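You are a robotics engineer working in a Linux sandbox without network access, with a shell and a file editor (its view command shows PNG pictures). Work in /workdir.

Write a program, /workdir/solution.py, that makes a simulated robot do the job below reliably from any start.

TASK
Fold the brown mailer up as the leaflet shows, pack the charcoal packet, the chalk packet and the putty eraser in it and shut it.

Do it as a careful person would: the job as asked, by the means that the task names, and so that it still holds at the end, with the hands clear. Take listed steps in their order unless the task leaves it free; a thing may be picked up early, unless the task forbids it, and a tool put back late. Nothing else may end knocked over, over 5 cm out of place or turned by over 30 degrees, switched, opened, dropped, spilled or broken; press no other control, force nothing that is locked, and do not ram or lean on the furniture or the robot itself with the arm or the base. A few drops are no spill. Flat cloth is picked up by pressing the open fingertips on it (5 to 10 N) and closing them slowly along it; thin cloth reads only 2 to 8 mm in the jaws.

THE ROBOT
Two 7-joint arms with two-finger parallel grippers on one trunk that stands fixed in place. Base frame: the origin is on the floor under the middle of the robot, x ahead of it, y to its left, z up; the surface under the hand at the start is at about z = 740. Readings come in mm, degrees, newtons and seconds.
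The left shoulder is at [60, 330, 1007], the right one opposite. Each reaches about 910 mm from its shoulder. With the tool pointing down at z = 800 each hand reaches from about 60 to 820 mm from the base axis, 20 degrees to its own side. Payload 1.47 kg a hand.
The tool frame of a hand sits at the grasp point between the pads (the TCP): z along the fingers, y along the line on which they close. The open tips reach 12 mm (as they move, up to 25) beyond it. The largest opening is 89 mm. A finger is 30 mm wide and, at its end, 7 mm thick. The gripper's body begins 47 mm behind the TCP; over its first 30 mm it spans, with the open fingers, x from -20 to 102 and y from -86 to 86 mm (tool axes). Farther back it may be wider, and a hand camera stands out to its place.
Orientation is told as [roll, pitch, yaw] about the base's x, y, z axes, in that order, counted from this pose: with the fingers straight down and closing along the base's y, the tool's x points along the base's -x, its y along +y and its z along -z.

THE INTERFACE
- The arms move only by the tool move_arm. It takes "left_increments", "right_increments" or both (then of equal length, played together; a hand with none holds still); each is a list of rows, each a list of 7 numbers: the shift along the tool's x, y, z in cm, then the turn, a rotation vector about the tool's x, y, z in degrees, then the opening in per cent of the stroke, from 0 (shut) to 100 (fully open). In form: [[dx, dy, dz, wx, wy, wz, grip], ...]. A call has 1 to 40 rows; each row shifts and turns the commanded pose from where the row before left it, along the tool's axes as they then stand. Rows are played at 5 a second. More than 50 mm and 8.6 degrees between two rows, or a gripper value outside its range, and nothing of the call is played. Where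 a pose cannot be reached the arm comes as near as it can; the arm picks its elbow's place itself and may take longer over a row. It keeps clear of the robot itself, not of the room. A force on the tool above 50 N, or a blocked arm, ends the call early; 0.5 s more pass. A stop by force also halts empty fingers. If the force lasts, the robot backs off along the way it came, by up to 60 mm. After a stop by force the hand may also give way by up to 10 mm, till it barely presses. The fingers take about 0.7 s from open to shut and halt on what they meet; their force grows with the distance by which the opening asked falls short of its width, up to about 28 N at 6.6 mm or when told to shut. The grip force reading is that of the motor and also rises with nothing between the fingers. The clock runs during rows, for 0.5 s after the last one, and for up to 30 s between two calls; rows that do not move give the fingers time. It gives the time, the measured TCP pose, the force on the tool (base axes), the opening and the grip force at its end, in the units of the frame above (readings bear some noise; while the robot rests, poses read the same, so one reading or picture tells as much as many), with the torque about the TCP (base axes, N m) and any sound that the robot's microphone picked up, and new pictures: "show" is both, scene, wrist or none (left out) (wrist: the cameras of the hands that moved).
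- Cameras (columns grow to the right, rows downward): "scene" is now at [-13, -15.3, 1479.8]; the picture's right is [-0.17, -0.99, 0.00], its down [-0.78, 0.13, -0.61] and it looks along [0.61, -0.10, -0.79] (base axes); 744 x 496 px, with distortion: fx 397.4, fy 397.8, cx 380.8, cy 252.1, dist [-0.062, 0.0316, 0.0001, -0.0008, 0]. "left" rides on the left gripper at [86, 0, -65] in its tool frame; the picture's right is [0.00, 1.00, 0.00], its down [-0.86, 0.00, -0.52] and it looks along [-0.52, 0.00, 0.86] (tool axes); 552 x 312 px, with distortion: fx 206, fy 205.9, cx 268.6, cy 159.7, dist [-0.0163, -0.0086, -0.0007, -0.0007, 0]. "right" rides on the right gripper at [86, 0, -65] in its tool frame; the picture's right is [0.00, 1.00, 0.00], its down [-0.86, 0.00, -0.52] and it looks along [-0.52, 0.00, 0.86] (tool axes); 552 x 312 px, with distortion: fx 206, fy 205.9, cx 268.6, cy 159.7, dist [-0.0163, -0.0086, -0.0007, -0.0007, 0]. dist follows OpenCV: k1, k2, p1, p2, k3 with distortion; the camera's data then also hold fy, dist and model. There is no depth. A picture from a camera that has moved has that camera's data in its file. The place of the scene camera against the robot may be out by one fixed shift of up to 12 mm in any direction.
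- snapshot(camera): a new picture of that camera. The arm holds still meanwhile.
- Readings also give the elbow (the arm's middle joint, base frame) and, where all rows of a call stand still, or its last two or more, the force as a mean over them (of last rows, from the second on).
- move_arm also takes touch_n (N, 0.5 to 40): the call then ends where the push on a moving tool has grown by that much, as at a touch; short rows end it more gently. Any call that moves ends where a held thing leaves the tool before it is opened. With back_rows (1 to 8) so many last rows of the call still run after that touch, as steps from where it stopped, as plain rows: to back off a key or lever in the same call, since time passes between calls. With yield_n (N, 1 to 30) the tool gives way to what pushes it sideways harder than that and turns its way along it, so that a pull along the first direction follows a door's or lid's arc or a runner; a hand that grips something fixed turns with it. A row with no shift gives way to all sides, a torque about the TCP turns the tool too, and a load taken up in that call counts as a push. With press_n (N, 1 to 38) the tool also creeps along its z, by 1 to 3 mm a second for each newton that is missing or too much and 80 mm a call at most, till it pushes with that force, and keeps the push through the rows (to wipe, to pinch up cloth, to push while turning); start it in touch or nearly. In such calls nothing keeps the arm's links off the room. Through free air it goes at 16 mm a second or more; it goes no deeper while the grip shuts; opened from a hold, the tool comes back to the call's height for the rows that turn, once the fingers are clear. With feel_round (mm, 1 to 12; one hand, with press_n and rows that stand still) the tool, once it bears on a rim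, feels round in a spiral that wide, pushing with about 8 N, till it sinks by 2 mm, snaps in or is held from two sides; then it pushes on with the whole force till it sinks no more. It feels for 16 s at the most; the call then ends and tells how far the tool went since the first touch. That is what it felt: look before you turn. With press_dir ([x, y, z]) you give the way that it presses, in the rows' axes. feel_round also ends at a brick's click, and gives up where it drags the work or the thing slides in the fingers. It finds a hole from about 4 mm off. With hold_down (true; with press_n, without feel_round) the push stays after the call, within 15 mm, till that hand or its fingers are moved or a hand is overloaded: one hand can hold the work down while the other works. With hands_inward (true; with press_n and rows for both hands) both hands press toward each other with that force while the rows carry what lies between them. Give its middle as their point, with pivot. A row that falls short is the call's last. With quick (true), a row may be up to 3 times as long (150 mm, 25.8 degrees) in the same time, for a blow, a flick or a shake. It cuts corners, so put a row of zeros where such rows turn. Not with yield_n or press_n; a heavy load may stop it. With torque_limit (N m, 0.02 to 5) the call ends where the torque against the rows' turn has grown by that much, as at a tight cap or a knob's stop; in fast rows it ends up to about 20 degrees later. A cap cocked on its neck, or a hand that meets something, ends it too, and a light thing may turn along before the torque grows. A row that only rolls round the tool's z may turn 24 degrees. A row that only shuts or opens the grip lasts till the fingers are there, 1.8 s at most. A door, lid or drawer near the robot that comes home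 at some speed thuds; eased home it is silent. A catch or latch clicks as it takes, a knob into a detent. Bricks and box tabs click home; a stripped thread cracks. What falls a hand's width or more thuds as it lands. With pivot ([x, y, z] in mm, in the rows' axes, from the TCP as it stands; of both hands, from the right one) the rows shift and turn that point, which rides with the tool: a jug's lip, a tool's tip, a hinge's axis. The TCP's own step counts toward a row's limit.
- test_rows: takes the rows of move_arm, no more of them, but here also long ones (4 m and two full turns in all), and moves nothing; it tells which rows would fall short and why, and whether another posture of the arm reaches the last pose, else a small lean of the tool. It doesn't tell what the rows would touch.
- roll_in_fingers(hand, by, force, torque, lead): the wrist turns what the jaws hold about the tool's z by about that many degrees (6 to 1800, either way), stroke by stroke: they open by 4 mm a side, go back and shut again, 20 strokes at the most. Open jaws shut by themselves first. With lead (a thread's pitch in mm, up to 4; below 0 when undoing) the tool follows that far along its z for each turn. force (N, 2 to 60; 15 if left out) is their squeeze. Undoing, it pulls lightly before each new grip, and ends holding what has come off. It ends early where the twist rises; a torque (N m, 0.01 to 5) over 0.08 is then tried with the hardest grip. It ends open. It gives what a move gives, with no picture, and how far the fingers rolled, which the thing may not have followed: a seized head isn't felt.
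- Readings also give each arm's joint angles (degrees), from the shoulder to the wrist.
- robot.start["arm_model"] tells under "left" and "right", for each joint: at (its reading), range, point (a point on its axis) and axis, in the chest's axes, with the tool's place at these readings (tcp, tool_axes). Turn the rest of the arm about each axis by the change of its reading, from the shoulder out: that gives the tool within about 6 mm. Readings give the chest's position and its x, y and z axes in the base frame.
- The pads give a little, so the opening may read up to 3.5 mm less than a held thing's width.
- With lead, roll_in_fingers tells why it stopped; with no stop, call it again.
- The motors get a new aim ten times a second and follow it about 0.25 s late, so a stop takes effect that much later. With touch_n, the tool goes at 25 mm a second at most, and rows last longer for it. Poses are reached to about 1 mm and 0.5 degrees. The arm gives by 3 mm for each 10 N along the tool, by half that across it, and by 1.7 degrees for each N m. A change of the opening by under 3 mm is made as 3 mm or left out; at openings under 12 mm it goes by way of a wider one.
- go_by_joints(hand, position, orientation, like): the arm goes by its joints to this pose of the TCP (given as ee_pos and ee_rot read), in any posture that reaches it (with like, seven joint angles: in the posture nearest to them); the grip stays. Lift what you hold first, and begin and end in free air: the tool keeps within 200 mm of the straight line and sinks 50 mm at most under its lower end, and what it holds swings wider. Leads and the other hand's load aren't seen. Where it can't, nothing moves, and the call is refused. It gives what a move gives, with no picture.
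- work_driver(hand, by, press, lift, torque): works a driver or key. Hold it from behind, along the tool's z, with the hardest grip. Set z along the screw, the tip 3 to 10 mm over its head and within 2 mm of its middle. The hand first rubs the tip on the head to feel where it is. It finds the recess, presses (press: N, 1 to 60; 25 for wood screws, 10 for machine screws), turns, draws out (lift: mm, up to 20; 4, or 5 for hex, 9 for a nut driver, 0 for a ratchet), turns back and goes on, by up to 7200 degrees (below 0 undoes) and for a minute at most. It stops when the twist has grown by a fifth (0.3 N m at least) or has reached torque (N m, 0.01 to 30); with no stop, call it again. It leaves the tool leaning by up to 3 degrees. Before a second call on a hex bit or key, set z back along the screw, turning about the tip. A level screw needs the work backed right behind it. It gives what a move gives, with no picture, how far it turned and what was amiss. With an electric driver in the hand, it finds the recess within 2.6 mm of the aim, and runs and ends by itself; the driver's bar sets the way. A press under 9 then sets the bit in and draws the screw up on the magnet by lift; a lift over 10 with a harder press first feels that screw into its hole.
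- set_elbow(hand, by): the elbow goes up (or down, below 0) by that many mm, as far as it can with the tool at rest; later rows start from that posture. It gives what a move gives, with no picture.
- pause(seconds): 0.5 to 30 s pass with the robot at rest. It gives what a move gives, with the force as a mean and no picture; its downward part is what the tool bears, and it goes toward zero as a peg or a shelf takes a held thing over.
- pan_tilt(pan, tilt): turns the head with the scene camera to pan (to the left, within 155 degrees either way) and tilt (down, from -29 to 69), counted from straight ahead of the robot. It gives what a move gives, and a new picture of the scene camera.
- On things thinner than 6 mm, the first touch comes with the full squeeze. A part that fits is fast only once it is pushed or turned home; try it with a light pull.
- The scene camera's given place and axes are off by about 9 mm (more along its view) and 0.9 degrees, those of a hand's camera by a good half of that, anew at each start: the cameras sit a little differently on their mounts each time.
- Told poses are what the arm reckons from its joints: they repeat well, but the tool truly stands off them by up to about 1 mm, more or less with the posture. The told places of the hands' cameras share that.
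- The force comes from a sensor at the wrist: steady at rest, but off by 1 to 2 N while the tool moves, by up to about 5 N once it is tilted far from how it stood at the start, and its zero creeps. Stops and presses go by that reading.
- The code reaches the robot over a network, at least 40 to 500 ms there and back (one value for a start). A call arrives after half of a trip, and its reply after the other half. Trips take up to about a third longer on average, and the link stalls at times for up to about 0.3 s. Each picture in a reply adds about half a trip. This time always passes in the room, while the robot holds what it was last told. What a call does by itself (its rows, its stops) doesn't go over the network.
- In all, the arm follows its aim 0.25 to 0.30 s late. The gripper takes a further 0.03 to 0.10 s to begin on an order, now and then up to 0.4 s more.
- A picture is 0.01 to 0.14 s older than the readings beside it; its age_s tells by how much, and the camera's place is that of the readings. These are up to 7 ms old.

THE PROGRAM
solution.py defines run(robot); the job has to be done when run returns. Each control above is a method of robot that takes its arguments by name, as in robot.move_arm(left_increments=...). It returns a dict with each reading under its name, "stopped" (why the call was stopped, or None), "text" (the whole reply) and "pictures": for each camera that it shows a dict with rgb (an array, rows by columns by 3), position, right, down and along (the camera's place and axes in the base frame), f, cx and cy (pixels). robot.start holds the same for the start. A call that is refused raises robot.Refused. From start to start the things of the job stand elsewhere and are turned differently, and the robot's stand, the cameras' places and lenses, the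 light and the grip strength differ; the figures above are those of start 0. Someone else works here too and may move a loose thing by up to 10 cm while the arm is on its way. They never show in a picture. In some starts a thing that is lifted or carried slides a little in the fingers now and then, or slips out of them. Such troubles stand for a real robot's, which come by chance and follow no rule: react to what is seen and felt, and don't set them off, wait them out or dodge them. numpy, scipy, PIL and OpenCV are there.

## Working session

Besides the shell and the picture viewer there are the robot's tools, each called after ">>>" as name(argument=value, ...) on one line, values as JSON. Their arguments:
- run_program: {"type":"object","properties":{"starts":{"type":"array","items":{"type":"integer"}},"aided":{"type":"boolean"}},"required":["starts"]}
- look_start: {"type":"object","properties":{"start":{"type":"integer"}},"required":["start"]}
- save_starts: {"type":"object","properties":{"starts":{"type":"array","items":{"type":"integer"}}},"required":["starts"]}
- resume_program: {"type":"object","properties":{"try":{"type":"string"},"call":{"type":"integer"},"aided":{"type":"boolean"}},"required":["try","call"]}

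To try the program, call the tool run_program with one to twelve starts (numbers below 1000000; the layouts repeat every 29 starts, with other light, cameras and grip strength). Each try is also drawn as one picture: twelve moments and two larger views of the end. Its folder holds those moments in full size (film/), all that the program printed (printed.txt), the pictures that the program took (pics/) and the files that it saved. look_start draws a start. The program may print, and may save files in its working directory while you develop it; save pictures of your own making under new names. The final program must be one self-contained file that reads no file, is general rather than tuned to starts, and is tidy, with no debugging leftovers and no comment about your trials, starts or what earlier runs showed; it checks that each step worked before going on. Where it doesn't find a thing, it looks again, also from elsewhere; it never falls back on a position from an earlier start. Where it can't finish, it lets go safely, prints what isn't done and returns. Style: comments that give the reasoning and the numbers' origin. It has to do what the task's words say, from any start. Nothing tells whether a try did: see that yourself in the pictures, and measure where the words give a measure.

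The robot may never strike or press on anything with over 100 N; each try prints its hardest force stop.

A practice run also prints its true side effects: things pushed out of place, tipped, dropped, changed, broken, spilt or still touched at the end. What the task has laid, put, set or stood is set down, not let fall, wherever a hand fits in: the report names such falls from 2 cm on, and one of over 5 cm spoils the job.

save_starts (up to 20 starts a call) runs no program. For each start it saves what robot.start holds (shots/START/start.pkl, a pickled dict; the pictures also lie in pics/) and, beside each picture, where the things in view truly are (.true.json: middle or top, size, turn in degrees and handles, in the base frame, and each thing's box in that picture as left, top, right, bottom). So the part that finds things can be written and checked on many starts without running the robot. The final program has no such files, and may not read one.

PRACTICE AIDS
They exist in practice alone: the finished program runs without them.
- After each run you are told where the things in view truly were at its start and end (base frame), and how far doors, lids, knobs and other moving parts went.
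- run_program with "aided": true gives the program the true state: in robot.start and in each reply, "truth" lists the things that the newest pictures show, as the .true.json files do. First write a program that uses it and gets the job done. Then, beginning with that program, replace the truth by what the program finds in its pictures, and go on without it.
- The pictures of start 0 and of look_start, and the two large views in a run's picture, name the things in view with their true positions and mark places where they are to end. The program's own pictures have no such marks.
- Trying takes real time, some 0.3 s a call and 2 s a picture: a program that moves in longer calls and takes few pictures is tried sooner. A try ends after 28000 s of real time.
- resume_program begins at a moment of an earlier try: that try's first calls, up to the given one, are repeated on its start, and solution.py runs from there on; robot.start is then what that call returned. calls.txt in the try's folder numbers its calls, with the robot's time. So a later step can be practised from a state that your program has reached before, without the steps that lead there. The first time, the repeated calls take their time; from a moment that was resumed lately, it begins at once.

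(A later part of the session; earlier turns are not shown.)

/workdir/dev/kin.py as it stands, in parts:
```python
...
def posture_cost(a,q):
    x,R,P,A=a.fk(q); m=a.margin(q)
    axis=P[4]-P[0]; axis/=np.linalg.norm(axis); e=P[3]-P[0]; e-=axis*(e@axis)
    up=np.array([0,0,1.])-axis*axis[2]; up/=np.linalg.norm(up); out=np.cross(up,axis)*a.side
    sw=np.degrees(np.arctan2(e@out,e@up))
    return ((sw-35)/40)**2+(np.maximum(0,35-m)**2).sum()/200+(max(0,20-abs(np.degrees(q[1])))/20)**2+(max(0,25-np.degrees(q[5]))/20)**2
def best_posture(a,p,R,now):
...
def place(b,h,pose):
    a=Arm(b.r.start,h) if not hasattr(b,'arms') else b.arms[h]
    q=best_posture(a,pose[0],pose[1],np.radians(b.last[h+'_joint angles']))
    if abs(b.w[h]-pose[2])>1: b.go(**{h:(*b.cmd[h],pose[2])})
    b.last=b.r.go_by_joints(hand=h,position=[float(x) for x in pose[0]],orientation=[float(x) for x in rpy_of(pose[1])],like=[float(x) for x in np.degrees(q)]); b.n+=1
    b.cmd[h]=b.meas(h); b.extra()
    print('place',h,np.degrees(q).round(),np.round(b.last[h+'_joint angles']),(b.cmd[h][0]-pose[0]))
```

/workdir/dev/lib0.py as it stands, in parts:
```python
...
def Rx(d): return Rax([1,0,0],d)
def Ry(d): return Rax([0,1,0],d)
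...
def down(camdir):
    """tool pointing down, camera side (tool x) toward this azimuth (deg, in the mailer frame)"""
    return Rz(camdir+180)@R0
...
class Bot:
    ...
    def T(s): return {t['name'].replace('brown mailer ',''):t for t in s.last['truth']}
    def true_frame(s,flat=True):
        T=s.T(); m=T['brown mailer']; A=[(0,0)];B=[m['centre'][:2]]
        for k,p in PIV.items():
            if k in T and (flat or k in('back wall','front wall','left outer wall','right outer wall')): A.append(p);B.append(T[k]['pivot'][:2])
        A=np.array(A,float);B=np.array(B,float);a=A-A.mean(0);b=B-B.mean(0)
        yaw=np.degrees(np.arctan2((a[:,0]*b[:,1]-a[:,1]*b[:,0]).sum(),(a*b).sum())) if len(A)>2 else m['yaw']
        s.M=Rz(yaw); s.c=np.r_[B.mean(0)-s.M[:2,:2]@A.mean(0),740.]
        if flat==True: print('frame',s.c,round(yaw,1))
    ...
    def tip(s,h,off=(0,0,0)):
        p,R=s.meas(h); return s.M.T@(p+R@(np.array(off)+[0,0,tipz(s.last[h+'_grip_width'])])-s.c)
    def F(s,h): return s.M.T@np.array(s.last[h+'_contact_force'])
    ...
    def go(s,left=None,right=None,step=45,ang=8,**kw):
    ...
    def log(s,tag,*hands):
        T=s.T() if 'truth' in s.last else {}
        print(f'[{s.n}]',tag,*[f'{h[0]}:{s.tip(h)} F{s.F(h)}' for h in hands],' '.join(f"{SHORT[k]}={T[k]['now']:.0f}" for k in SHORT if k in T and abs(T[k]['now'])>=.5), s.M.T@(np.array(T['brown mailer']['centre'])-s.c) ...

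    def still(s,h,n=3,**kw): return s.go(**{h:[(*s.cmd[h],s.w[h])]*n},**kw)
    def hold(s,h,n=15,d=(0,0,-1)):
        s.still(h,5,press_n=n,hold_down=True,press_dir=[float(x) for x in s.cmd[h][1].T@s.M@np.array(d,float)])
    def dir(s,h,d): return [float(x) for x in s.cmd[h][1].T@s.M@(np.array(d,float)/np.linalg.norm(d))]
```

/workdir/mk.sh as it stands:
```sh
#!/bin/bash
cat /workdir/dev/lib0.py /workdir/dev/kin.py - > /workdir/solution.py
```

>>> run_program(starts=[27], aided=true)

```text
start 27: the program ran to its end; ended at 61 s after 30 calls; force stops 0; side effects: mailer is still touched; picture: runs/012_start27/film.png
truly, at the start (base frame, mm): brown mailer middle [489.0, 147.0, 741.0], turned -90.0 degrees; charcoal packet middle [591.0, -275.0, 757.0], turned -101.0 degrees; brown mailer inside top [493.0, 147.0, 743.0], turned -90.0 degrees; chalk packet middle [507.0, -254.0, 757.0], turned -104.0 degrees; putty eraser middle [428.0, -234.0, 757.0], turned -107.0 degrees; brown mailer back wall middle [577.0, 147.0, 741.0], turned to -0.0 degrees (shut 90.0, open 0.0); brown mailer left back ear middle [575.0, 260.0, 741.0], turned to 0.0 degrees (shut 90.0, open 0.0); brown mailer left outer wall middle [489.0, 277.0, 741.0], turned to -0.0 degrees (shut 90.0, open 0.0); brown mailer lid middle [663.0, 147.0, 741.0], turned to -0.0 degrees (shut 90.0, open 0.0); brown mailer left lid wing middle [662.0, 256.0, 741.0], turned to 0.0 degrees (shut 90.0, open 0.0); brown mailer left wall top middle [489.0, 317.0, 741.0], turned to 0.0 degrees (shut 90.0, open 0.0); brown mailer front wall middle [401.0, 147.0, 741.0], turned to -0.0 degrees (shut 90.0, open 0.0); brown mailer right back ear middle [575.0, 35.0, 741.0], turned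 to 0.0 degrees (shut 90.0, open 0.0); brown mailer left front ear middle [402.0, 260.0, 741.0], turned to -0.0 degrees (shut 90.0, open 0.0); brown mailer right outer wall middle [488.0, 17.0, 741.0], turned to -0.0 degrees (shut 90.0, open 0.0); brown mailer left inner wall middle [489.0, 356.0, 741.0], turned to 0.0 degrees (shut 90.0, open 0.0)
truly, at the end (base frame, mm): brown mailer middle [493.0, 147.0, 741.0], turned -89.0 degrees; charcoal packet middle [591.0, -275.0, 757.0], turned -101.0 degrees; brown mailer inside top [497.0, 147.0, 743.0], turned -89.0 degrees; chalk packet middle [507.0, -254.0, 757.0], turned -104.0 degrees; putty eraser middle [428.0, -234.0, 757.0], turned -107.0 degrees; brown mailer right front ear middle [409.0, 33.0, 742.0], turned to 0.0 degrees (shut 90.0, open 0.0); brown mailer front wall middle [406.0, 145.0, 742.0], turned to 0.4 degrees (shut 90.0, open 0.0); brown mailer left front ear middle [404.0, 258.0, 742.0], turned to 0.0 degrees (shut 90.0, open 0.0); brown mailer left outer wall middle [490.0, 277.0, 741.0], turned to 0.0 degrees (shut 90.0, open 0.0); brown mailer right outer wall middle [496.0, 17.0, 742.0], turned to 0.0 degrees (shut 90.0, open 0.0); brown mailer back wall middle [581.0, 149.0, 741.0], turned to -0.0 degrees (shut 90.0, open 0.0); brown mailer right wall top middle [497.0, -22.0, 742.0], turned to 0.0 degrees (shut 90.0, open 0.0); brown mailer left wall top middle [489.0, 317.0, 742.0], turned to -0.0 degrees (shut 90.0, open 0.0); brown mailer left back ear middle [577.0, 262.0, 742.0], turned to 0.0 degrees (shut 90.0, open 0.0); brown mailer right inner wall middle [498.0, -61.0, 742.0], turned to -0.0 degrees (shut 90.0, open 0.0); brown mailer left inner wall middle [489.0, 356.0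, 742.0], turned to -0.0 degrees (shut 90.0, open 0.0)
truly, parts that move: brown mailer back wall turns from 90 (shut) to 0 (open) degrees: -0 at the start, -0 to -0 on the way, -0 at the end; brown mailer left back ear turns from 90 (shut) to 0 (open) degrees: 0 at the start, 0 to 0 on the way, 0 at the end; brown mailer left outer wall turns from 90 (shut) to 0 (open) degrees: -0 at the start, -0 to -0 on the way, 0 at the end; brown mailer lid turns from 90 (shut) to 0 (open) degrees: -0 at the start, -0 to -0 on the way, -0 at the end; brown mailer left lid wing turns from 90 (shut) to 0 (open) degrees: 0 at the start, 0 to 0 on the way, 0 at the end; brown mailer left wall top turns from 90 (shut) to 0 (open) degrees: 0 at the start, 0 to 0 on the way, -0 at the end; brown mailer front wall turns from 90 (shut) to 0 (open) degrees: -0 at the start, -0 to 9.2 on the way, 0.4 at the end; brown mailer right back ear turns from 90 (shut) to 0 (open) degrees: 0 at the start, 0 to 0 on the way, 0 at the end
frame [488.7 147.2 740. ] -90.1
place left [-24.  45.  55.  73. -19. 110.  30.] [-22.  44.  52.  73. -17. 109.  29.] [-0.2 -0.3  0. ]
place right [122. -14. -74. 121. -15.  64. 145.] [115. -10. -69. 121. -10.  63. 141.] [ 0.2  0.  -0.6]
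[5] hold l:[-34.7 -34.8  11. ] F[-4.5 -9.1 29.6]  [0.2 0.3 1. ]
back [  60.1 -129.3   -0.9] [ 0.5 -0.8  1.9] [  60.2 -124.1   -0.9] [ 0.9 -4.9  4.3]
     3 [  60.9 -122.8    1.1] [ 0.7 -2.6 -0.5] 1.6
     6 [  60.8 -121.3    5. ] [ 2.4 -4.6 -0.8] 4.5
     10 [  58.  -107.6   14.1] [-0.1 -0.   0.1] 0.5
     rest 0.5
back-8 [  59.8 -131.1   -1.4] [ 0.8 -0.9  2.7] [  59.  -124.4   -1.2] [ 2.1 -6.6  4.7]
     3 [  59.8 -123.2    0.4] [-0.8 -3.2 -0.6] 1.9
     6 [  60.6 -121.3    6. ] [-0.2 -4.3 -1.2] 5.8
     10 [  60.5 -119.9   10.5] [ 0.7 -4.6 -1.8] 9.2
     15 [  59.4 -111.9   21. ] [-0.2 -0.1  0. ] 0.1
     rest 0.1
back+5 [  58.3 -132.7   -0. ] [ 0.9 -0.3  4.2] [  57.5 -123.5    0.2] [-0.1 -2.8  4.7]
     3 [  59.5 -119.5    2.4] [-1.1 -1.1  2.3] 0.0
     rest 0.0
pad2.5 [  76.4 -128.8   -0.8] [ 0.5 -0.2  3.6] [  75.7 -124.4   -0.8] [ 0.9 -4.6  4.4]
     3 [  75.8 -124.5   -0.3] [ 0.2 -5.  -0.1] 0.3
OFF right 3.9 0.4
     rest 0.4
```

```bash
cd /workdir; ./mk.sh <<'E'
def run(robot):
    b=Bot(robot); b.true_frame()
    RL=Rx(-40)@down(90); RR=down(0)
    place(b,'left',b.P([-70,30,200],RL,88)); place(b,'right',b.P([170,-100,200],RR))
    b.go(left=b.P([-25,-38,6+15*.64],RL,88))
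    b.hold('left',30); b.log('hold','left')
    def trial(tag,R,w,off,N,rot,U=50):
        P=lambda t,R=R:b.P(t,R,w,off)
        b.go(right=[P([U,-129,50]),P([U,-129,5])],show='wrist'); b.true_frame(2)
        b.still('right',6,press_n=3,press_dir=b.dir('right',[0,0,-1])); t0=b.tip('right',off); F0=b.F('right')
        b.still('right',10,press_n=N,press_dir=b.dir('right',[0,1,0])); t=b.tip('right',off); F1=b.F('right')
        H=np.array([U,-51.5,1.5])
        print(tag,t0,F0,t,F1); a0=0
        for a in (5,10,15,20,25,30,36):
            d=Rx(-a)@(t-H); d0=Rx(-a0)@(t-H); cur=b.tip('right',off); a0=a
            b.go(right=P([U,cur[1]+d[1]-d0[1],H[2]+d[2]],Rx(-a*rot)@R),step=1.5,press_n=N,press_dir=b.dir('right',Rx(-a*.5)@[0,1,0]),show='wrist')
            f=b.T()['front wall']['now']; F=-b.F('right'); print('    ',a,b.tip('right',off),-F,f,'perp',round(F[1]*np.sin(np.radians(f))+F[2]*np.cos(np.radians(f)),1))
            if f<a/3: break
        b.go(right=P(b.tip('right',off)+[0,-25,10]),show='wrist'); print('     rest',b.T()['front wall']['now'])
    s=np.sign(down(0)[1,1])
    trial('back-10',Rx(-10)@down(0),0,(0,7*s,0),12,0.3)
    RR=Rx(35)@down(0); off=(0,7*s,0)
    b.true_frame(2)
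    b.go(right=[b.P([50,-160,60],RR,0,off),b.P([50,-135,7],RR,0,off),b.P([50,-118,7],RR,0,off)],step=10); 
    for a in [45,70,95,110]:
        pt=lambda a:[50,-51.5-58*np.cos(np.radians(a))-1.5*np.sin(np.radians(a)),1.5+58*np.sin(np.radians(a))]
        Rr=lambda x:Rx(max(35,80-x))@down(0)
        b.go(right=[b.P(pt(x),Rr(x),0,off) for x in np.arange(15,a+1,5)],step=7); b.still('right',show='both'); b.log(a,'right')
        b.go(right=[b.P(pt(x),Rr(x),0,off) for x in np.arange(a,14,-5)],step=8); b.still('right',show='both'); b.log('free','right')
    b.last=robot.pause(seconds=20); b.still('right',show='both'); b.log('later','right')
E
```

```text
(no output)
```

>>> run_program(starts=[27], aided=true)

```text
start 27: the program ran to its end; ended at 87 s after 29 calls; force stops 0; side effects: mailer is still touched; picture: runs/013_start27/film.png
truly, at the start (base frame, mm): brown mailer middle [489.0, 147.0, 741.0], turned -90.0 degrees; charcoal packet middle [591.0, -275.0, 757.0], turned -101.0 degrees; brown mailer inside top [493.0, 147.0, 743.0], turned -90.0 degrees; chalk packet middle [507.0, -254.0, 757.0], turned -104.0 degrees; putty eraser middle [428.0, -234.0, 757.0], turned -107.0 degrees; brown mailer back wall middle [577.0, 147.0, 741.0], turned to -0.0 degrees (shut 90.0, open 0.0); brown mailer left back ear middle [575.0, 260.0, 741.0], turned to 0.0 degrees (shut 90.0, open 0.0); brown mailer left outer wall middle [489.0, 277.0, 741.0], turned to -0.0 degrees (shut 90.0, open 0.0); brown mailer lid middle [663.0, 147.0, 741.0], turned to -0.0 degrees (shut 90.0, open 0.0); brown mailer left lid wing middle [662.0, 256.0, 741.0], turned to 0.0 degrees (shut 90.0, open 0.0); brown mailer left wall top middle [489.0,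 317.0, 741.0], turned to 0.0 degrees (shut 90.0, open 0.0); brown mailer front wall middle [401.0, 147.0, 741.0], turned to -0.0 degrees (shut 90.0, open 0.0); brown mailer right back ear middle [575.0, 35.0, 741.0], turned to 0.0 degrees (shut 90.0, open 0.0); brown mailer left front ear middle [402.0, 260.0, 741.0], turned to -0.0 degrees (shut 90.0, open 0.0); brown mailer right outer wall middle [488.0, 17.0, 741.0], turned to -0.0 degrees (shut 90.0, open 0.0); brown mailer left inner wall middle [489.0, 356.0, 741.0], turned to 0.0 degrees (shut 90.0, open 0.0)
truly, at the end (base frame, mm): brown mailer middle [494.0, 147.0, 741.0], turned -89.0 degrees; charcoal packet middle [591.0, -275.0, 757.0], turned -101.0 degrees; brown mailer inside top [498.0, 147.0, 743.0], turned -89.0 degrees; chalk packet middle [507.0, -254.0, 757.0], turned -104.0 degrees; putty eraser middle [428.0, -234.0, 757.0], turned -107.0 degrees; brown mailer front wall middle [407.0, 145.0, 741.0], turned to 0.0 degrees (shut 90.0, open 0.0); brown mailer right front ear middle [410.0, 32.0, 742.0], turned to 0.0 degrees (shut 90.0, open 0.0); brown mailer left front ear middle [405.0, 258.0, 742.0], turned to 0.0 degrees (shut 90.0, open 0.0); brown mailer left outer wall middle [492.0, 277.0, 741.0], turned to 0.0 degrees (shut 90.0, open 0.0); brown mailer back wall middle [582.0, 149.0, 741.0], turned to -0.0 degrees (shut 90.0, open 0.0); brown mailer left back ear middle [578.0, 261.0, 742.0], turned to 0.0 degrees (shut 90.0, open 0.0); brown mailer left wall top middle [491.0, 317.0, 742.0], turned to -0.0 degrees (shut 90.0, open 0.0); brown mailer right outer wall middle [497.0, 17.0, 742.0], turned to 0.0 degrees (shut 90.0, open 0.0); brown mailer right wall top middle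 [498.0, -23.0, 742.0], turned to 0.0 degrees (shut 90.0, open 0.0); brown mailer right back ear middle [583.0, 36.0, 742.0], turned to 0.0 degrees (shut 90.0, open 0.0); brown mailer left inner wall middle [490.0, 355.0, 742.0], turned to -0.0 degrees (shut 90.0, open 0.0)
truly, parts that move: brown mailer back wall turns from 90 (shut) to 0 (open) degrees: -0 at the start, -0 to -0 on the way, -0 at the end; brown mailer left back ear turns from 90 (shut) to 0 (open) degrees: 0 at the start, 0 to 0 on the way, 0 at the end; brown mailer left outer wall turns from 90 (shut) to 0 (open) degrees: -0 at the start, -0 to -0 on the way, 0 at the end; brown mailer lid turns from 90 (shut) to 0 (open) degrees: -0 at the start, -0 to -0 on the way, -0 at the end; brown mailer left lid wing turns from 90 (shut) to 0 (open) degrees: 0 at the start, 0 to 0 on the way, 0 at the end; brown mailer left wall top turns from 90 (shut) to 0 (open) degrees: 0 at the start, 0 to 0 on the way, -0 at the end; brown mailer front wall turns from 90 (shut) to 0 (open) degrees: -0 at the start, -0 to -0 on the way, 0 at the end; brown mailer right back ear turns from 90 (shut) to 0 (open) degrees: 0 at the start, 0 to 0 on the way, 0 at the end
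frame [488.7 147.2 740. ] -90.1
place left [-18.  48.  49.  65. -17. 116.  29.] [-18.  48.  49.  65. -17. 116.  29.] [ 0.5 -0.   0.3]
place right [122. -14. -74. 121. -15.  64. 145.] [116. -10. -70. 121. -11.  63. 142.] [ 0.  -0.1  0.1]
[5] hold l:[-23.9 -38.6  12.1] F[-5.9 -8.9 29.3]  [0.2 0.3 1. ]
back-10 [  49.9 -128.7   -1.5] [ 0.7 -1.5  3.5] [  49.1 -121.9   -1.6] [  3.7 -12.3   9.2]
     5 [  50.4 -111.2    3.2] [-0.1  0.1  0. ] 0.0 perp -0.0
     rest 0.0
OFF right 43.2 8.0
   > right hand out of reach, approached as far as the arm can: row 2 (row 2: the arm would meet the robot's body; short by 1.0 mm and 7.0 degrees)
[13] 45 r:[  49.8 -120.7    4.9] F[ 0.2 -1.5  2.8]  [0. 0. 1.]
OFF right 21.2 14.8
   > right hand out of reach, approached as far as the arm can: row 10 (row 10: the arm would meet the robot's body; short by 7.0 mm and 5.0 degrees)
[15] free r:[  50.5 -106.3   24.7] F[ 0.5 -0.4  0.8]  [0. 0. 1.]
OFF right 45.4 15.2
   > right hand out of reach, approached as far as the arm can: row 1 (row 1: the arm would meet the robot's body; short by 5.0 mm and 4.0 degrees)
[17] 70 r:[  50.5 -106.3   24.7] F[ 0.6 -0.5  0.9]  [0. 0. 1.]
OFF right 21.5 15.0
   > right hand out of reach, approached as far as the arm can: row 15 (row 15: the arm would meet the robot's body; short by 7.0 mm and 5.0 degrees)
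[19] free r:[  50.3 -106.9   24.7] F[ 0.7 -0.5  0.7]  [0. 0. 1.]
OFF right 67.6 14.9
   > right hand out of reach, approached as far as the arm can: row 1 (row 1: the arm would meet the robot's body; short by 5.0 mm and 4.0 degrees)
[21] 95 r:[  50.3 -106.9   24.7] F[ 0.5 -0.4  0.8]  [0. 0. 1.]
OFF right 21.7 15.1
   > right hand out of reach, approached as far as the arm can: row 23 (row 23: the arm would meet the robot's body; short by 7.0 mm and 5.0 degrees)
[23] free r:[  50.1 -107.2   25.1] F[ 0.6 -0.4  0.8]  [0. 0. 1.]
OFF right 79.4 14.9
   > right hand out of reach, approached as far as the arm can: row 1 (row 1: the arm would meet the robot's body; short by 5.0 mm and 4.0 degrees)
[25] 110 r:[  50.1 -107.2   25.1] F[ 0.6 -0.4  0.8]  [0. 0. 1.]
OFF right 20.9 14.8
   > right hand out of reach, approached as far as the arm can: row 27 (row 27: the arm would meet the robot's body; short by 7.0 mm and 5.0 degrees)
[27] free r:[  49.7 -107.4   24.3] F[ 0.6 -0.4  0.9]  [0. 0. 1.]
[28] later r:[  49.7 -107.4   24.3] F[ 0.4 -0.6  0.8]  [0. 0. 1.]
```

```bash
cd /workdir
./mk.sh <<'E'
def run(robot):
    b=Bot(robot); b.true_frame()
    RL=Ry(-40)@down(180); RR=down(90)
    place(b,'left',b.P([-30,0,200],RL,70)); place(b,'right',b.P([260,20,200],RR))
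    b.go(left=b.P([65,0,6+15*.64],RL,70))
    b.hold('left',20); b.log('hold','left')
    R=Ry(-8)@down(90); s=-np.sign(R[0,1]); off=(0,7*s,0); N=4; V=26
    P=lambda t,R=R:b.P(t,R,0,off)
    b.go(right=[P([251,V,50]),P([251,V,5])],show='wrist'); b.true_frame(2)
    b.still('right',6,press_n=2,press_dir=b.dir('right',[0,0,-1])); t0=b.tip('right',off); F0=b.F('right')
    b.still('right',10,press_n=N,press_dir=b.dir('right',[-1,0,0])); t=b.tip('right',off); F1=b.F('right')
    print(t0,F0,t,F1); a0=0; H=np.array([115,V,1.5])
    for a in (3,6,10,15,20,25,30,35,40):
        d=Ry(-a)@(t-H); d0=Ry(-a0)@(t-H); cur=b.tip('right',off); a0=a
        b.go(right=P([cur[0]+d[0]-d0[0],V,H[2]+d[2]],Ry(-a)@R),step=2,press_n=N,press_dir=b.dir('right',Ry(-a)@[-1,0,0]),show='both')
        b.log(a,'right')
        if b.T()['right outer wall']['now']<a/5: break
    b.go(right=P(b.tip('right',off)+[25,0,20],R),show='both'); b.log('rest')
    RR=Ry(35)@down(90)
    b.go(right=[b.P([275,V,60],RR,0,off),b.P([265,V,7],RR,0,off),b.P([215,V,7],RR,0,off)],step=10); 
    for a in [45,70,95,110]:
        pt=lambda a:[93.2+62*np.cos(np.radians(a))+1.5*np.sin(np.radians(a)),V,1.5+62*np.sin(np.radians(a))]
        Rr=lambda x:Ry(np.clip(105-x,35,62))@down(90)
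        b.go(right=[b.P(pt(x),Rr(x),0,off) for x in np.arange(25,a+1,5)],step=7); b.still('right',show='both'); b.log(a,'right')
        b.go(right=[b.P(pt(x),Rr(x),0,off) for x in np.arange(a,24,-5)],step=8); b.still('right',show='both'); b.log('free','right')
    b.last=robot.pause(seconds=20); b.still('right',show='both'); b.log('later','right')
E
```

```text
(no output)
```

>>> run_program(starts=[27], aided=true)

```text
start 27: the program ran to its end; ended at 99 s after 32 calls; force stops 0; side effects: mailer is still touched; picture: runs/014_start27/film.png
truly, at the start (base frame, mm): brown mailer middle [489.0, 147.0, 741.0], turned -90.0 degrees; charcoal packet middle [591.0, -275.0, 757.0], turned -101.0 degrees; brown mailer inside top [493.0, 147.0, 743.0], turned -90.0 degrees; chalk packet middle [507.0, -254.0, 757.0], turned -104.0 degrees; putty eraser middle [428.0, -234.0, 757.0], turned -107.0 degrees; brown mailer back wall middle [577.0, 147.0, 741.0], turned to -0.0 degrees (shut 90.0, open 0.0); brown mailer left back ear middle [575.0, 260.0, 741.0], turned to 0.0 degrees (shut 90.0, open 0.0); brown mailer left outer wall middle [489.0, 277.0, 741.0], turned to -0.0 degrees (shut 90.0, open 0.0); brown mailer lid middle [663.0, 147.0, 741.0], turned to -0.0 degrees (shut 90.0, open 0.0); brown mailer left lid wing middle [662.0, 256.0, 741.0], turned to 0.0 degrees (shut 90.0, open 0.0); brown mailer left wall top middle [489.0, 317.0, 741.0], turned to 0.0 degrees (shut 90.0, open 0.0); brown mailer front wall middle [401.0, 147.0, 741.0], turned to -0.0 degrees (shut 90.0, open 0.0); brown mailer right back ear middle [575.0, 35.0, 741.0], turned to 0.0 degrees (shut 90.0, open 0.0); brown mailer left front ear middle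 [402.0, 260.0, 741.0], turned to -0.0 degrees (shut 90.0, open 0.0); brown mailer right outer wall middle [488.0, 17.0, 741.0], turned to -0.0 degrees (shut 90.0, open 0.0); brown mailer left inner wall middle [489.0, 356.0, 741.0], turned to 0.0 degrees (shut 90.0, open 0.0)
truly, at the end (base frame, mm): brown mailer middle [489.0, 147.0, 741.0], turned -90.0 degrees; charcoal packet middle [591.0, -275.0, 757.0], turned -101.0 degrees; brown mailer inside top [493.0, 147.0, 743.0], turned -90.0 degrees; chalk packet middle [507.0, -254.0, 757.0], turned -104.0 degrees; putty eraser middle [428.0, -234.0, 757.0], turned -107.0 degrees; brown mailer right wall top middle [489.0, -23.0, 742.0], turned to -0.0 degrees (shut 90.0, open 0.0); brown mailer right inner wall middle [489.0, -62.0, 741.0], turned to 0.0 degrees (shut 90.0, open 0.0); brown mailer right outer wall middle [489.0, 17.0, 742.0], turned to 0.0 degrees (shut 90.0, open 0.0); brown mailer right back ear middle [576.0, 34.0, 741.0], turned to 0.0 degrees (shut 90.0, open 0.0); brown mailer front wall middle [401.0, 147.0, 741.0], turned to 0.0 degrees (shut 90.0, open 0.0); brown mailer back wall middle [577.0, 147.0, 741.0], turned to -0.0 degrees (shut 90.0, open 0.0); brown mailer right front ear middle [403.0, 34.0, 742.0], turned to 0.0 degrees (shut 90.0, open 0.0); brown mailer right lid wing middle [663.0, 38.0, 741.0], turned to 0.0 degrees (shut 90.0, open 0.0); brown mailer lid middle [663.0, 147.0, 741.0], turned to -0.0 degrees (shut 90.0, open 0.0); brown mailer left outer wall middle [489.0, 277.0, 742.0], turned to 0.0 degrees (shut 90.0, open 0.0); brown mailer left front ear middle [402.0, 260.0, 742.0], turned to 0.0 degrees (shut 90.0, open 0.0)
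truly, parts that move: brown mailer back wall turns from 90 (shut) to 0 (open) degrees: -0 at the start, -0 to -0 on the way, -0 at the end; brown mailer left back ear turns from 90 (shut) to 0 (open) degrees: 0 at the start, 0 to 0 on the way, 0 at the end; brown mailer left outer wall turns from 90 (shut) to 0 (open) degrees: -0 at the start, -0 to -0 on the way, 0 at the end; brown mailer lid turns from 90 (shut) to 0 (open) degrees: -0 at the start, -0 to -0 on the way, -0 at the end; brown mailer left lid wing turns from 90 (shut) to 0 (open) degrees: 0 at the start, 0 to 0 on the way, 0 at the end; brown mailer left wall top turns from 90 (shut) to 0 (open) degrees: 0 at the start, 0 to 0 on the way, 0 at the end; brown mailer front wall turns from 90 (shut) to 0 (open) degrees: -0 at the start, -0 to -0 on the way, 0 at the end; brown mailer right back ear turns from 90 (shut) to 0 (open) degrees: 0 at the start, 0 to 0 on the way, 0 at the end
frame [488.7 147.2 740. ] -90.1
place left [ 89. -32. -80. 132.  11.  48.  91.] [ 88. -29. -80. 132.  14.  49.  89.] [ 0.4 -0.4  0.3]
place right [135. -23. -99. 110. -25.  68.  44.] [135. -24. -99. 110. -25.  69.  44.] [-0.5 -0.2  0.3]
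[6] hold l:[66.2 -0.3 12. ] F[-2.  -3.7 20. ]  [0.2 0.3 1. ]
[250.8  27.1   0.2] [-0.1  0.2  0.5] [244.   27.4   0.3] [ 3.6 -0.2  1. ]
[10] 3 r:[251.   27.1   8. ] F[3.4 1.5 0.3] RO=1 RT=1 RI=1 [0.3 0.3 1. ]
[11] 6 r:[250.1  26.2  15.9] F[3.1 1.8 0.1] RO=2 RT=3 RI=3 [0.3 0.3 1. ]
[12] 10 r:[244.5  25.2  25.1] F[-0.2  0.3  0.2] RT=0 RI=1 [0.3 0.3 1. ]
[13] rest RT=0 RI=1 [0.3 0.3 1. ]
[16] 45 r:[142.   25.5  39. ] F[ 0.6 -0.3 -0.2]  [0.3 0.3 1. ]
[18] free r:[153.5  25.3  21.5] F[ 0.7 -0.4  0.1]  [0.3 0.3 1. ]
[20] 70 r:[122.   25.2  55.4] F[ 0.4 -0.2 -0.1]  [0.3 0.3 1. ]
[22] free r:[153.4  25.8  20.8] F[ 0.6 -0.5 -0.1]  [0.3 0.3 1. ]
[24] 95 r:[95.3 25.6 59. ] F[ 0.2 -0.2  0. ]  [0.3 0.3 1. ]
[26] free r:[153.   25.9  20.7] F[ 0.6 -0.4  0.1]  [0.3 0.3 1. ]
[28] 110 r:[79.  25.4 55.4] F[ 0.5 -0.2  0.1]  [0.3 0.3 1. ]
[30] free r:[153.5  25.4  21. ] F[ 0.5 -0.3  0.2]  [0.3 0.3 1. ]
[31] later r:[153.4  25.4  21. ] F[ 0.6 -0.4  0.1]  [0.3 0.3 1. ]
```

```bash
cd /workdir
python3 -c "
import cv2,numpy as np,glob
f=sorted(glob.glob('runs/013_start27/film/*.png')); print(f)
cv2.imwrite('/tmp/a.png',np.hstack([cv2.imread(f[5]),cv2.imread(f[-1])]))
"
```

```text
['runs/013_start27/film/00_0s.png', 'runs/013_start27/film/01_12s.png', 'runs/013_start27/film/02_18s.png', 'runs/013_start27/film/03_31s.png', 'runs/013_start27/film/04_37s.png', 'runs/013_start27/film/05_40s.png', 'runs/013_start27/film/06_48s.png', 'runs/013_start27/film/07_53s.png', 'runs/013_start27/film/08_57s.png', 'runs/013_start27/film/09_65s.png', 'runs/013_start27/film/10_86s.png', 'runs/013_start27/film/11_87s.png']
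```

View /tmp/a.png

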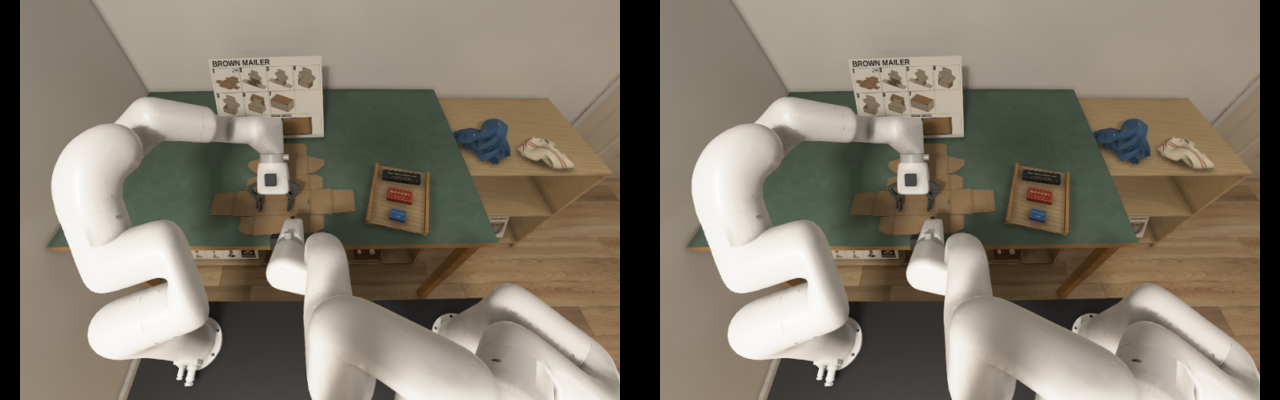

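```bash
cd /workdir; sed -i 's/return ((sw-35)\/40)\*\*2/return ((sw-45)\/25)**2/' dev/kin.py; ./mk.sh <<'E'
def run(robot):
    b=Bot(robot); b.true_frame()
    R=down(0)
    place(b,'left',b.P([-160,70,150],R)); place(b,'right',b.P([160,70,150],R))
    b.go(left=b.P([-160,66,0.5],R),right=b.P([160,66,0.5],R))
    b.go(left=b.P([-160,0,0.5],R),right=b.P([160,0,0.5],R),step=5)
    b.go(left=b.P([-160,10,150],R),right=b.P([200,10,150],R),show='both'); b.log('pushed'); b.true_frame()
    RL=Ry(-50)@down(0)
    place(b,'left',b.P([-60,10,150],RL,30))
    b.go(left=b.P([-20,10,6+15*.77],RL,30)); b.hold('left',20); b.log('hold','left')
    RR=Rx(35)@down(0); s=np.sign(down(0)[1,1]); off=(0,7*s,0)
    place(b,'right',b.P([50,-140,120],RR))
    b.go(right=[b.P([40,-140,10],RR,0,off),b.P([40,-135,-9],RR,0,off),b.P([40,-117,-9],RR,0,off),b.P([40,-117,8],RR,0,off)],step=10,show='both'); b.log('under','right')
    for a in [25,45,70,95,115]:
        r=lambda a:np.interp(a,[10,50],[66,60])
        pt=lambda a:[40,-51.5-r(a)*np.cos(np.radians(a))-1.5*np.sin(np.radians(a)),1.5+r(a)*np.sin(np.radians(a))]
        b.go(right=[b.P(pt(x),RR,0,off) for x in np.arange(10,a+1,5)],step=7); b.still('right',show='both'); b.log(a,'right'); print(b.last['right_joint angles'],b.last['right_elbow'])
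        b.go(right=[b.P(pt(x),RR,0,off) for x in np.arange(a,4,-5)],step=8); b.still('right',show='both'); b.log('free','right')
    b.last=robot.pause(seconds=20); b.still('right',show='both'); b.log('later','right')
E
```

```text
(no output)
```

>>> run_program(starts=[27], aided=true)

```text
start 27: the program ran to its end; ended at 110 s after 35 calls; force stops 0; side effects: mailer is still touched; picture: runs/015_start27/film.png
truly, at the start (base frame, mm): brown mailer middle [489.0, 147.0, 741.0], turned -90.0 degrees; charcoal packet middle [591.0, -275.0, 757.0], turned -101.0 degrees; brown mailer inside top [493.0, 147.0, 743.0], turned -90.0 degrees; chalk packet middle [507.0, -254.0, 757.0], turned -104.0 degrees; putty eraser middle [428.0, -234.0, 757.0], turned -107.0 degrees; brown mailer back wall middle [577.0, 147.0, 741.0], turned to -0.0 degrees (shut 90.0, open 0.0); brown mailer left back ear middle [575.0, 260.0, 741.0], turned to 0.0 degrees (shut 90.0, open 0.0); brown mailer left outer wall middle [489.0, 277.0, 741.0], turned to -0.0 degrees (shut 90.0, open 0.0); brown mailer lid middle [663.0, 147.0, 741.0], turned to -0.0 degrees (shut 90.0, open 0.0); brown mailer left lid wing middle [662.0, 256.0, 741.0], turned to 0.0 degrees (shut 90.0, open 0.0); brown mailer left wall top middle [489.0, 317.0, 741.0], turned to 0.0 degrees (shut 90.0, open 0.0); brown mailer front wall middle [401.0, 147.0, 741.0], turned to -0.0 degrees (shut 90.0, open 0.0); brown mailer right back ear middle [575.0, 35.0, 741.0], turned to 0.0 degrees (shut 90.0, open 0.0); brown mailer left front ear middle [402.0, 260.0, 741.0], turned to -0.0 degrees (shut 90.0, open 0.0); brown mailer right outer wall middle [488.0, 17.0, 741.0],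 turned to -0.0 degrees (shut 90.0, open 0.0); brown mailer left inner wall middle [489.0, 356.0, 741.0], turned to 0.0 degrees (shut 90.0, open 0.0)
truly, at the end (base frame, mm): brown mailer middle [440.0, 147.0, 741.0], turned -86.0 degrees; brown mailer inside top [444.0, 147.0, 743.0], turned -86.0 degrees; chalk packet middle [507.0, -254.0, 757.0], turned -104.0 degrees; putty eraser middle [428.0, -234.0, 757.0], turned -107.0 degrees; brown mailer front wall middle [353.0, 141.0, 741.0], turned to 0.0 degrees (shut 90.0, open 0.0); brown mailer back wall middle [528.0, 153.0, 741.0], turned to 0.0 degrees (shut 90.0, open 0.0); brown mailer right front ear middle [362.0, 29.0, 742.0], turned to 0.0 degrees (shut 90.0, open 0.0); brown mailer left outer wall middle [432.0, 277.0, 741.0], turned to 0.0 degrees (shut 90.0, open 0.0); brown mailer left back ear middle [519.0, 265.0, 742.0], turned to 0.0 degrees (shut 90.0, open 0.0); brown mailer left front ear middle [347.0, 254.0, 742.0], turned to 0.0 degrees (shut 90.0, open 0.0); brown mailer left wall top middle [429.0, 316.0, 742.0], turned to 0.0 degrees (shut 90.0, open 0.0); brown mailer right outer wall middle [449.0, 17.0, 742.0], turned to 0.0 degrees (shut 90.0, open 0.0); brown mailer right back ear middle [534.0, 40.0, 742.0], turned to 0.0 degrees (shut 90.0, open 0.0); brown mailer left inner wall middle [426.0, 355.0, 742.0], turned to 0.0 degrees (shut 90.0, open 0.0); brown mailer lid middle [615.0, 159.0, 741.0], turned to -0.0 degrees (shut 90.0, open 0.0); brown mailer left lid wing middle [606.0, 267.0, 742.0], turned to 0.0 degrees (shut 90.0, open 0.0)
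truly, parts that move: brown mailer back wall turns from 90 (shut) to 0 (open) degrees: -0 at the start, -0 to -0 on the way, 0 at the end; brown mailer left back ear turns from 90 (shut) to 0 (open) degrees: 0 at the start, 0 to 0 on the way, 0 at the end; brown mailer left outer wall turns from 90 (shut) to 0 (open) degrees: -0 at the start, -0 to -0 on the way, 0 at the end; brown mailer lid turns from 90 (shut) to 0 (open) degrees: -0 at the start, -0 to -0 on the way, -0 at the end; brown mailer left lid wing turns from 90 (shut) to 0 (open) degrees: 0 at the start, 0 to 0 on the way, 0 at the end; brown mailer left wall top turns from 90 (shut) to 0 (open) degrees: 0 at the start, 0 to 0 on the way, 0 at the end; brown mailer front wall turns from 90 (shut) to 0 (open) degrees: -0 at the start, -0 to 3.8 on the way, 0 at the end; brown mailer right back ear turns from 90 (shut) to 0 (open) degrees: 0 at the start, 0 to 0 on the way, 0 at the end
frame [488.7 147.2 740. ] -90.1
place left [112. -53. -88. 111. -55.  79. -50.] [111. -52. -89. 112. -54.  77. -51.] [-0.   0.2  0. ]
place right [-12.  41.  61.  89. -37.  72. 145.] [-10.  39.  57.  90. -34.  70. 143.] [-0.2 -0.1 -0.1]
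[7] pushed  [  1.3 -52.7   2. ]
frame [436.4 146.4 740. ] -87.1
place left [  77.  -41.  -82.  146.   14.   42. -100.] [  77.  -42.  -82.  146.   13.   41. -100.] [ 0.2  0.1 -0.7]
[11] hold l:[-19.5   9.6  13.9] F[-2.6 -3.1 18.9]  [0.5 0.6 1. ]
place right [  -5.   60.   97.  131.  -92.   95. -146.] [  -6.   56.   96.  131.  -90.   91. -146.] [-0.5 -0.4  0.3]
[13] under r:[  39.3 -123.3    2.3] F[ 0.9 -3.3  0.1] F=4 [-0.3  4.6  1. ]
[15] 25 r:[  39.2 -114.7   24.3] F[ 0.5 -0.3  0.5]  [-0.3  4.6  1. ]
[1.7, 60.7, 78.6, 128.2, -102.2, 84.4, -141.5] [319.0, -270.7, 1141.0]
[17] free r:[  39.2 -122.2    2.8] F[ 0.3 -0.3  0.7]  [-0.3  4.6  1. ]
[19] 45 r:[  39.3 -100.3   39.8] F[ 0.5 -0.3  0.6]  [-0.3  4.6  1. ]
[-0.5, 60.2, 80.6, 127.4, -101.3, 84.4, -144.4] [319.1, -280.9, 1144.9]
[21] free r:[  39.4 -121.9    2.5] F[ 0.5 -0.3  0.8]  [-0.3  4.6  1. ]
[23] 70 r:[ 39.8 -78.9  53.8] F[ 0.4 -0.5  0.4]  [-0.3  4.6  1. ]
[-2.8, 59.2, 81.5, 125.9, -100.5, 83.2, -147.9] [318.1, -291.1, 1149.9]
[25] free r:[  39.3 -121.8    3. ] F[ 0.5 -0.4  0.7]  [-0.3  4.6  1. ]
[27] 95 r:[ 38.9 -52.6  57.4] F[ 0.3 -0.3  0.6]  [-0.3  4.6  1. ]
[-4.2, 60.3, 81.1, 123.5, -101.7, 82.4, -151.2] [322.1, -297.0, 1145.1]
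[29] free r:[  38.9 -121.9    2.9] F[ 0.5 -0.4  0.7]  [-0.3  4.6  1. ]
[31] 115 r:[ 38.9 -32.5  51.9] F[ 0.3 -0.3  0.8]  [-0.3  4.6  1. ]
[-4.5, 60.7, 79.3, 121.5, -102.9, 80.6, -153.1] [324.2, -298.9, 1141.9]
[33] free r:[  39.2 -122.2    3. ] F[ 0.2 -0.4  0.7]  [-0.3  4.6  1. ]
[34] later r:[  39.2 -122.3    3. ] F[ 0.3 -0.4  0.8]  [-0.4  3.6  1. ]
```

```bash
cd /workdir; ./mk.sh <<'E'
def run(robot):
    b=Bot(robot); b.true_frame()
    R=down(0)
    place(b,'left',b.P([-160,70,150],R)); place(b,'right',b.P([160,70,150],R))
    b.go(left=b.P([-160,66,0.5],R),right=b.P([160,66,0.5],R))
    b.go(left=b.P([-160,-10,0.5],R),right=b.P([160,-10,0.5],R),step=5)
    b.go(left=b.P([-160,0,150],R),right=b.P([200,0,150],R),show='both'); b.log('pushed'); b.true_frame()
    RL=Ry(-50)@down(0)
    place(b,'left',b.P([-60,10,150],RL,30))
    b.go(left=b.P([-20,10,6+15*.77],RL,30)); b.hold('left',20); b.log('hold','left')
    RR=Rx(40)@down(90); off=(15,0,0)
    place(b,'right',b.P([50,-140,120],RR))
    b.go(right=[b.P([40,-140,10],RR,0,off),b.P([40,-130,-24],RR,0,off),b.P([40,-106,-24],RR,0,off),b.P([40,-106,8],RR,0,off)],step=8,show='both'); b.log('under','right')
    for a in [25,45,70,95,115]:
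        r=lambda a:55
        pt=lambda a:[40,-51.5-r(a)*np.cos(np.radians(a))-1.5*np.sin(np.radians(a)),1.5+r(a)*np.sin(np.radians(a))]
        b.go(right=[b.P(pt(x),RR,0,off) for x in np.arange(10,a+1,5)],step=7); b.still('right',show='both'); b.log(a,'right')
        b.go(right=[b.P(pt(x),RR,0,off) for x in np.arange(a,max(9,a-70),-5)],step=8); b.still('right',show='both'); b.log('free','right')
    b.last=robot.pause(seconds=20); b.still('right',show='both'); b.log('later','right')
E
```

```text
(no output)
```

>>> run_program(starts=[27], aided=true)

```text
start 27: the program ran to its end; ended at 107 s after 35 calls; force stops 0; side effects: mailer is still touched; picture: runs/016_start27/film.png
truly, at the start (base frame, mm): brown mailer middle [489.0, 147.0, 741.0], turned -90.0 degrees; charcoal packet middle [591.0, -275.0, 757.0], turned -101.0 degrees; brown mailer inside top [493.0, 147.0, 743.0], turned -90.0 degrees; chalk packet middle [507.0, -254.0, 757.0], turned -104.0 degrees; putty eraser middle [428.0, -234.0, 757.0], turned -107.0 degrees; brown mailer back wall middle [577.0, 147.0, 741.0], turned to -0.0 degrees (shut 90.0, open 0.0); brown mailer left back ear middle [575.0, 260.0, 741.0], turned to 0.0 degrees (shut 90.0, open 0.0); brown mailer left outer wall middle [489.0, 277.0, 741.0], turned to -0.0 degrees (shut 90.0, open 0.0); brown mailer lid middle [663.0, 147.0, 741.0], turned to -0.0 degrees (shut 90.0, open 0.0); brown mailer left lid wing middle [662.0, 256.0, 741.0], turned to 0.0 degrees (shut 90.0, open 0.0); brown mailer left wall top middle [489.0, 317.0, 741.0], turned to 0.0 degrees (shut 90.0, open 0.0); brown mailer front wall middle [401.0, 147.0, 741.0], turned to -0.0 degrees (shut 90.0, open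 0.0); brown mailer right back ear middle [575.0, 35.0, 741.0], turned to 0.0 degrees (shut 90.0, open 0.0); brown mailer left front ear middle [402.0, 260.0, 741.0], turned to -0.0 degrees (shut 90.0, open 0.0); brown mailer right outer wall middle [488.0, 17.0, 741.0], turned to -0.0 degrees (shut 90.0, open 0.0); brown mailer left inner wall middle [489.0, 356.0, 741.0], turned to 0.0 degrees (shut 90.0, open 0.0)
truly, at the end (base frame, mm): brown mailer middle [441.0, 148.0, 741.0], turned -79.0 degrees; charcoal packet middle [591.0, -275.0, 757.0], turned -101.0 degrees; brown mailer inside top [444.0, 149.0, 743.0], turned -79.0 degrees; chalk packet middle [507.0, -254.0, 757.0], turned -104.0 degrees; putty eraser middle [428.0, -234.0, 757.0], turned -107.0 degrees; brown mailer front wall middle [367.0, 134.0, 769.0], turned to 49.3 degrees (shut 90.0, open 0.0); brown mailer back wall middle [527.0, 165.0, 741.0], turned to 0.0 degrees (shut 90.0, open 0.0); brown mailer left outer wall middle [416.0, 276.0, 742.0], turned to 0.0 degrees (shut 90.0, open 0.0); brown mailer right front ear middle [389.0, 23.0, 768.0], turned to 0.0 degrees (shut 90.0, open 0.0); brown mailer left front ear middle [346.0, 245.0, 768.0], turned to 0.0 degrees (shut 90.0, open 0.0); brown mailer left back ear middle [504.0, 275.0, 742.0], turned to 0.0 degrees (shut 90.0, open 0.0); brown mailer left wall top middle [408.0, 315.0, 742.0], turned to 0.0 degrees (shut 90.0, open 0.0); brown mailer right outer wall middle [465.0, 20.0, 742.0], turned to 0.0 degrees (shut 90.0, open 0.0); brown mailer right back ear middle [547.0, 54.0, 742.0], turned to 0.0 degrees (shut 90.0, open 0.0); brown mailer lid middle [612.0, 181.0, 741.0], turned to -0.0 degrees (shut 90.0, open 0.0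); brown mailer left inner wall middle [401.0, 353.0, 742.0], turned to 0.0 degrees (shut 90.0, open 0.0)
truly, parts that move: brown mailer back wall turns from 90 (shut) to 0 (open) degrees: -0 at the start, -0 to -0 on the way, 0 at the end; brown mailer left back ear turns from 90 (shut) to 0 (open) degrees: 0 at the start, 0 to 0 on the way, 0 at the end; brown mailer left outer wall turns from 90 (shut) to 0 (open) degrees: -0 at the start, -0 to -0 on the way, 0 at the end; brown mailer lid turns from 90 (shut) to 0 (open) degrees: -0 at the start, -0 to -0 on the way, -0 at the end; brown mailer left lid wing turns from 90 (shut) to 0 (open) degrees: 0 at the start, 0 to 0 on the way, 0 at the end; brown mailer left wall top turns from 90 (shut) to 0 (open) degrees: 0 at the start, 0 to 0 on the way, 0 at the end; brown mailer front wall turns from 90 (shut) to 0 (open) degrees: -0 at the start, -0 to 88.8 on the way, 49.3 at the end; brown mailer right back ear turns from 90 (shut) to 0 (open) degrees: 0 at the start, 0 to 0 on the way, 0 at the end
frame [488.7 147.2 740. ] -90.1
place left [112. -53. -88. 111. -55.  79. -50.] [112. -52. -89. 111. -53.  78. -51.] [-0.4  0.4  0. ]
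place right [-12.  41.  61.  89. -37.  72. 145.] [-10.  39.  57.  89. -34.  70. 143.] [ 0.1  0.2 -0.5]
[7] pushed  [  2.3 -60.7   2. ]
frame [428.  145.3 740. ] -86.6
place left [  74.  -42.  -80.  148.   14.   41. -100.] [ 74. -42. -80. 148.  13.  41. -99.] [-0.3 -0.1  0.2]
[11] hold l:[-19.7  10.7  14. ] F[-2.7 -3.1 18.7]  [ 0.3 -0.   1. ]
place right [ -4.  40.  91. 133. -85.  80. 128.] [ -4.  36.  89. 133. -83.  77. 127.] [ 0.2 -0.4  0.1]
[13] under r:[  39.4 -117.4   -2.5] F[ 1.5 -2.  -2.7] F=20 [ 0.3 -0.   1. ]
[15] 25 r:[  38.9 -113.5   14.8] F[-0.8 -2.2 -1.6] F=32 [0.4 1.  1. ]
[17] free r:[  39.2 -116.8    1.3] F[ 0.3 -1.1 -0.7] F=22 [0.4 1.  1. ]
[19] 45 r:[  38.5 -102.8   31. ] F[-0.5 -1.8 -1.7] F=47 [0.4 1.  1. ]
[21] free r:[  39.1 -116.9    1.1] F[ 0.6 -0.4  0.8] F=22 [0.4 1.  1. ]
[23] 70 r:[ 38.4 -84.9  43.5] F[ 1.  -3.8 -0.6] F=68 [0.4 1.  1. ]
[25] free r:[  38.5 -117.6    0.8] F[ 0.5 -0.4  0.8] F=34 [0.4 1.  1. ]
OFF right 4.3 0.5
OFF right 4.2 0.4
[27] 95 r:[ 38.  -63.5  46.7] F[ 1.7 -7.   1.5] F=86 [0.6 3.9 1. ]
[29] free r:[  38.3 -111.6   18.5] F[ 0.5 -0.3  0.8] F=45 [0.6 3.9 1. ]
OFF right 7.2 0.6
OFF right 7.0 0.5
[31] 115 r:[ 37.3 -47.5  42.8] F[  3.8 -11.4   5.1] F=89 [-1.9 13.1  1. ]
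[33] free r:[ 39.  -99.6  33.5] F[ 0.4 -0.4  0.9] F=49 [-1.9 13.1  1. ]
[34] later r:[ 39.  -99.6  33.4] F[ 0.4 -0.4  0.8] F=49 [-1.9 13.1  1. ]
```

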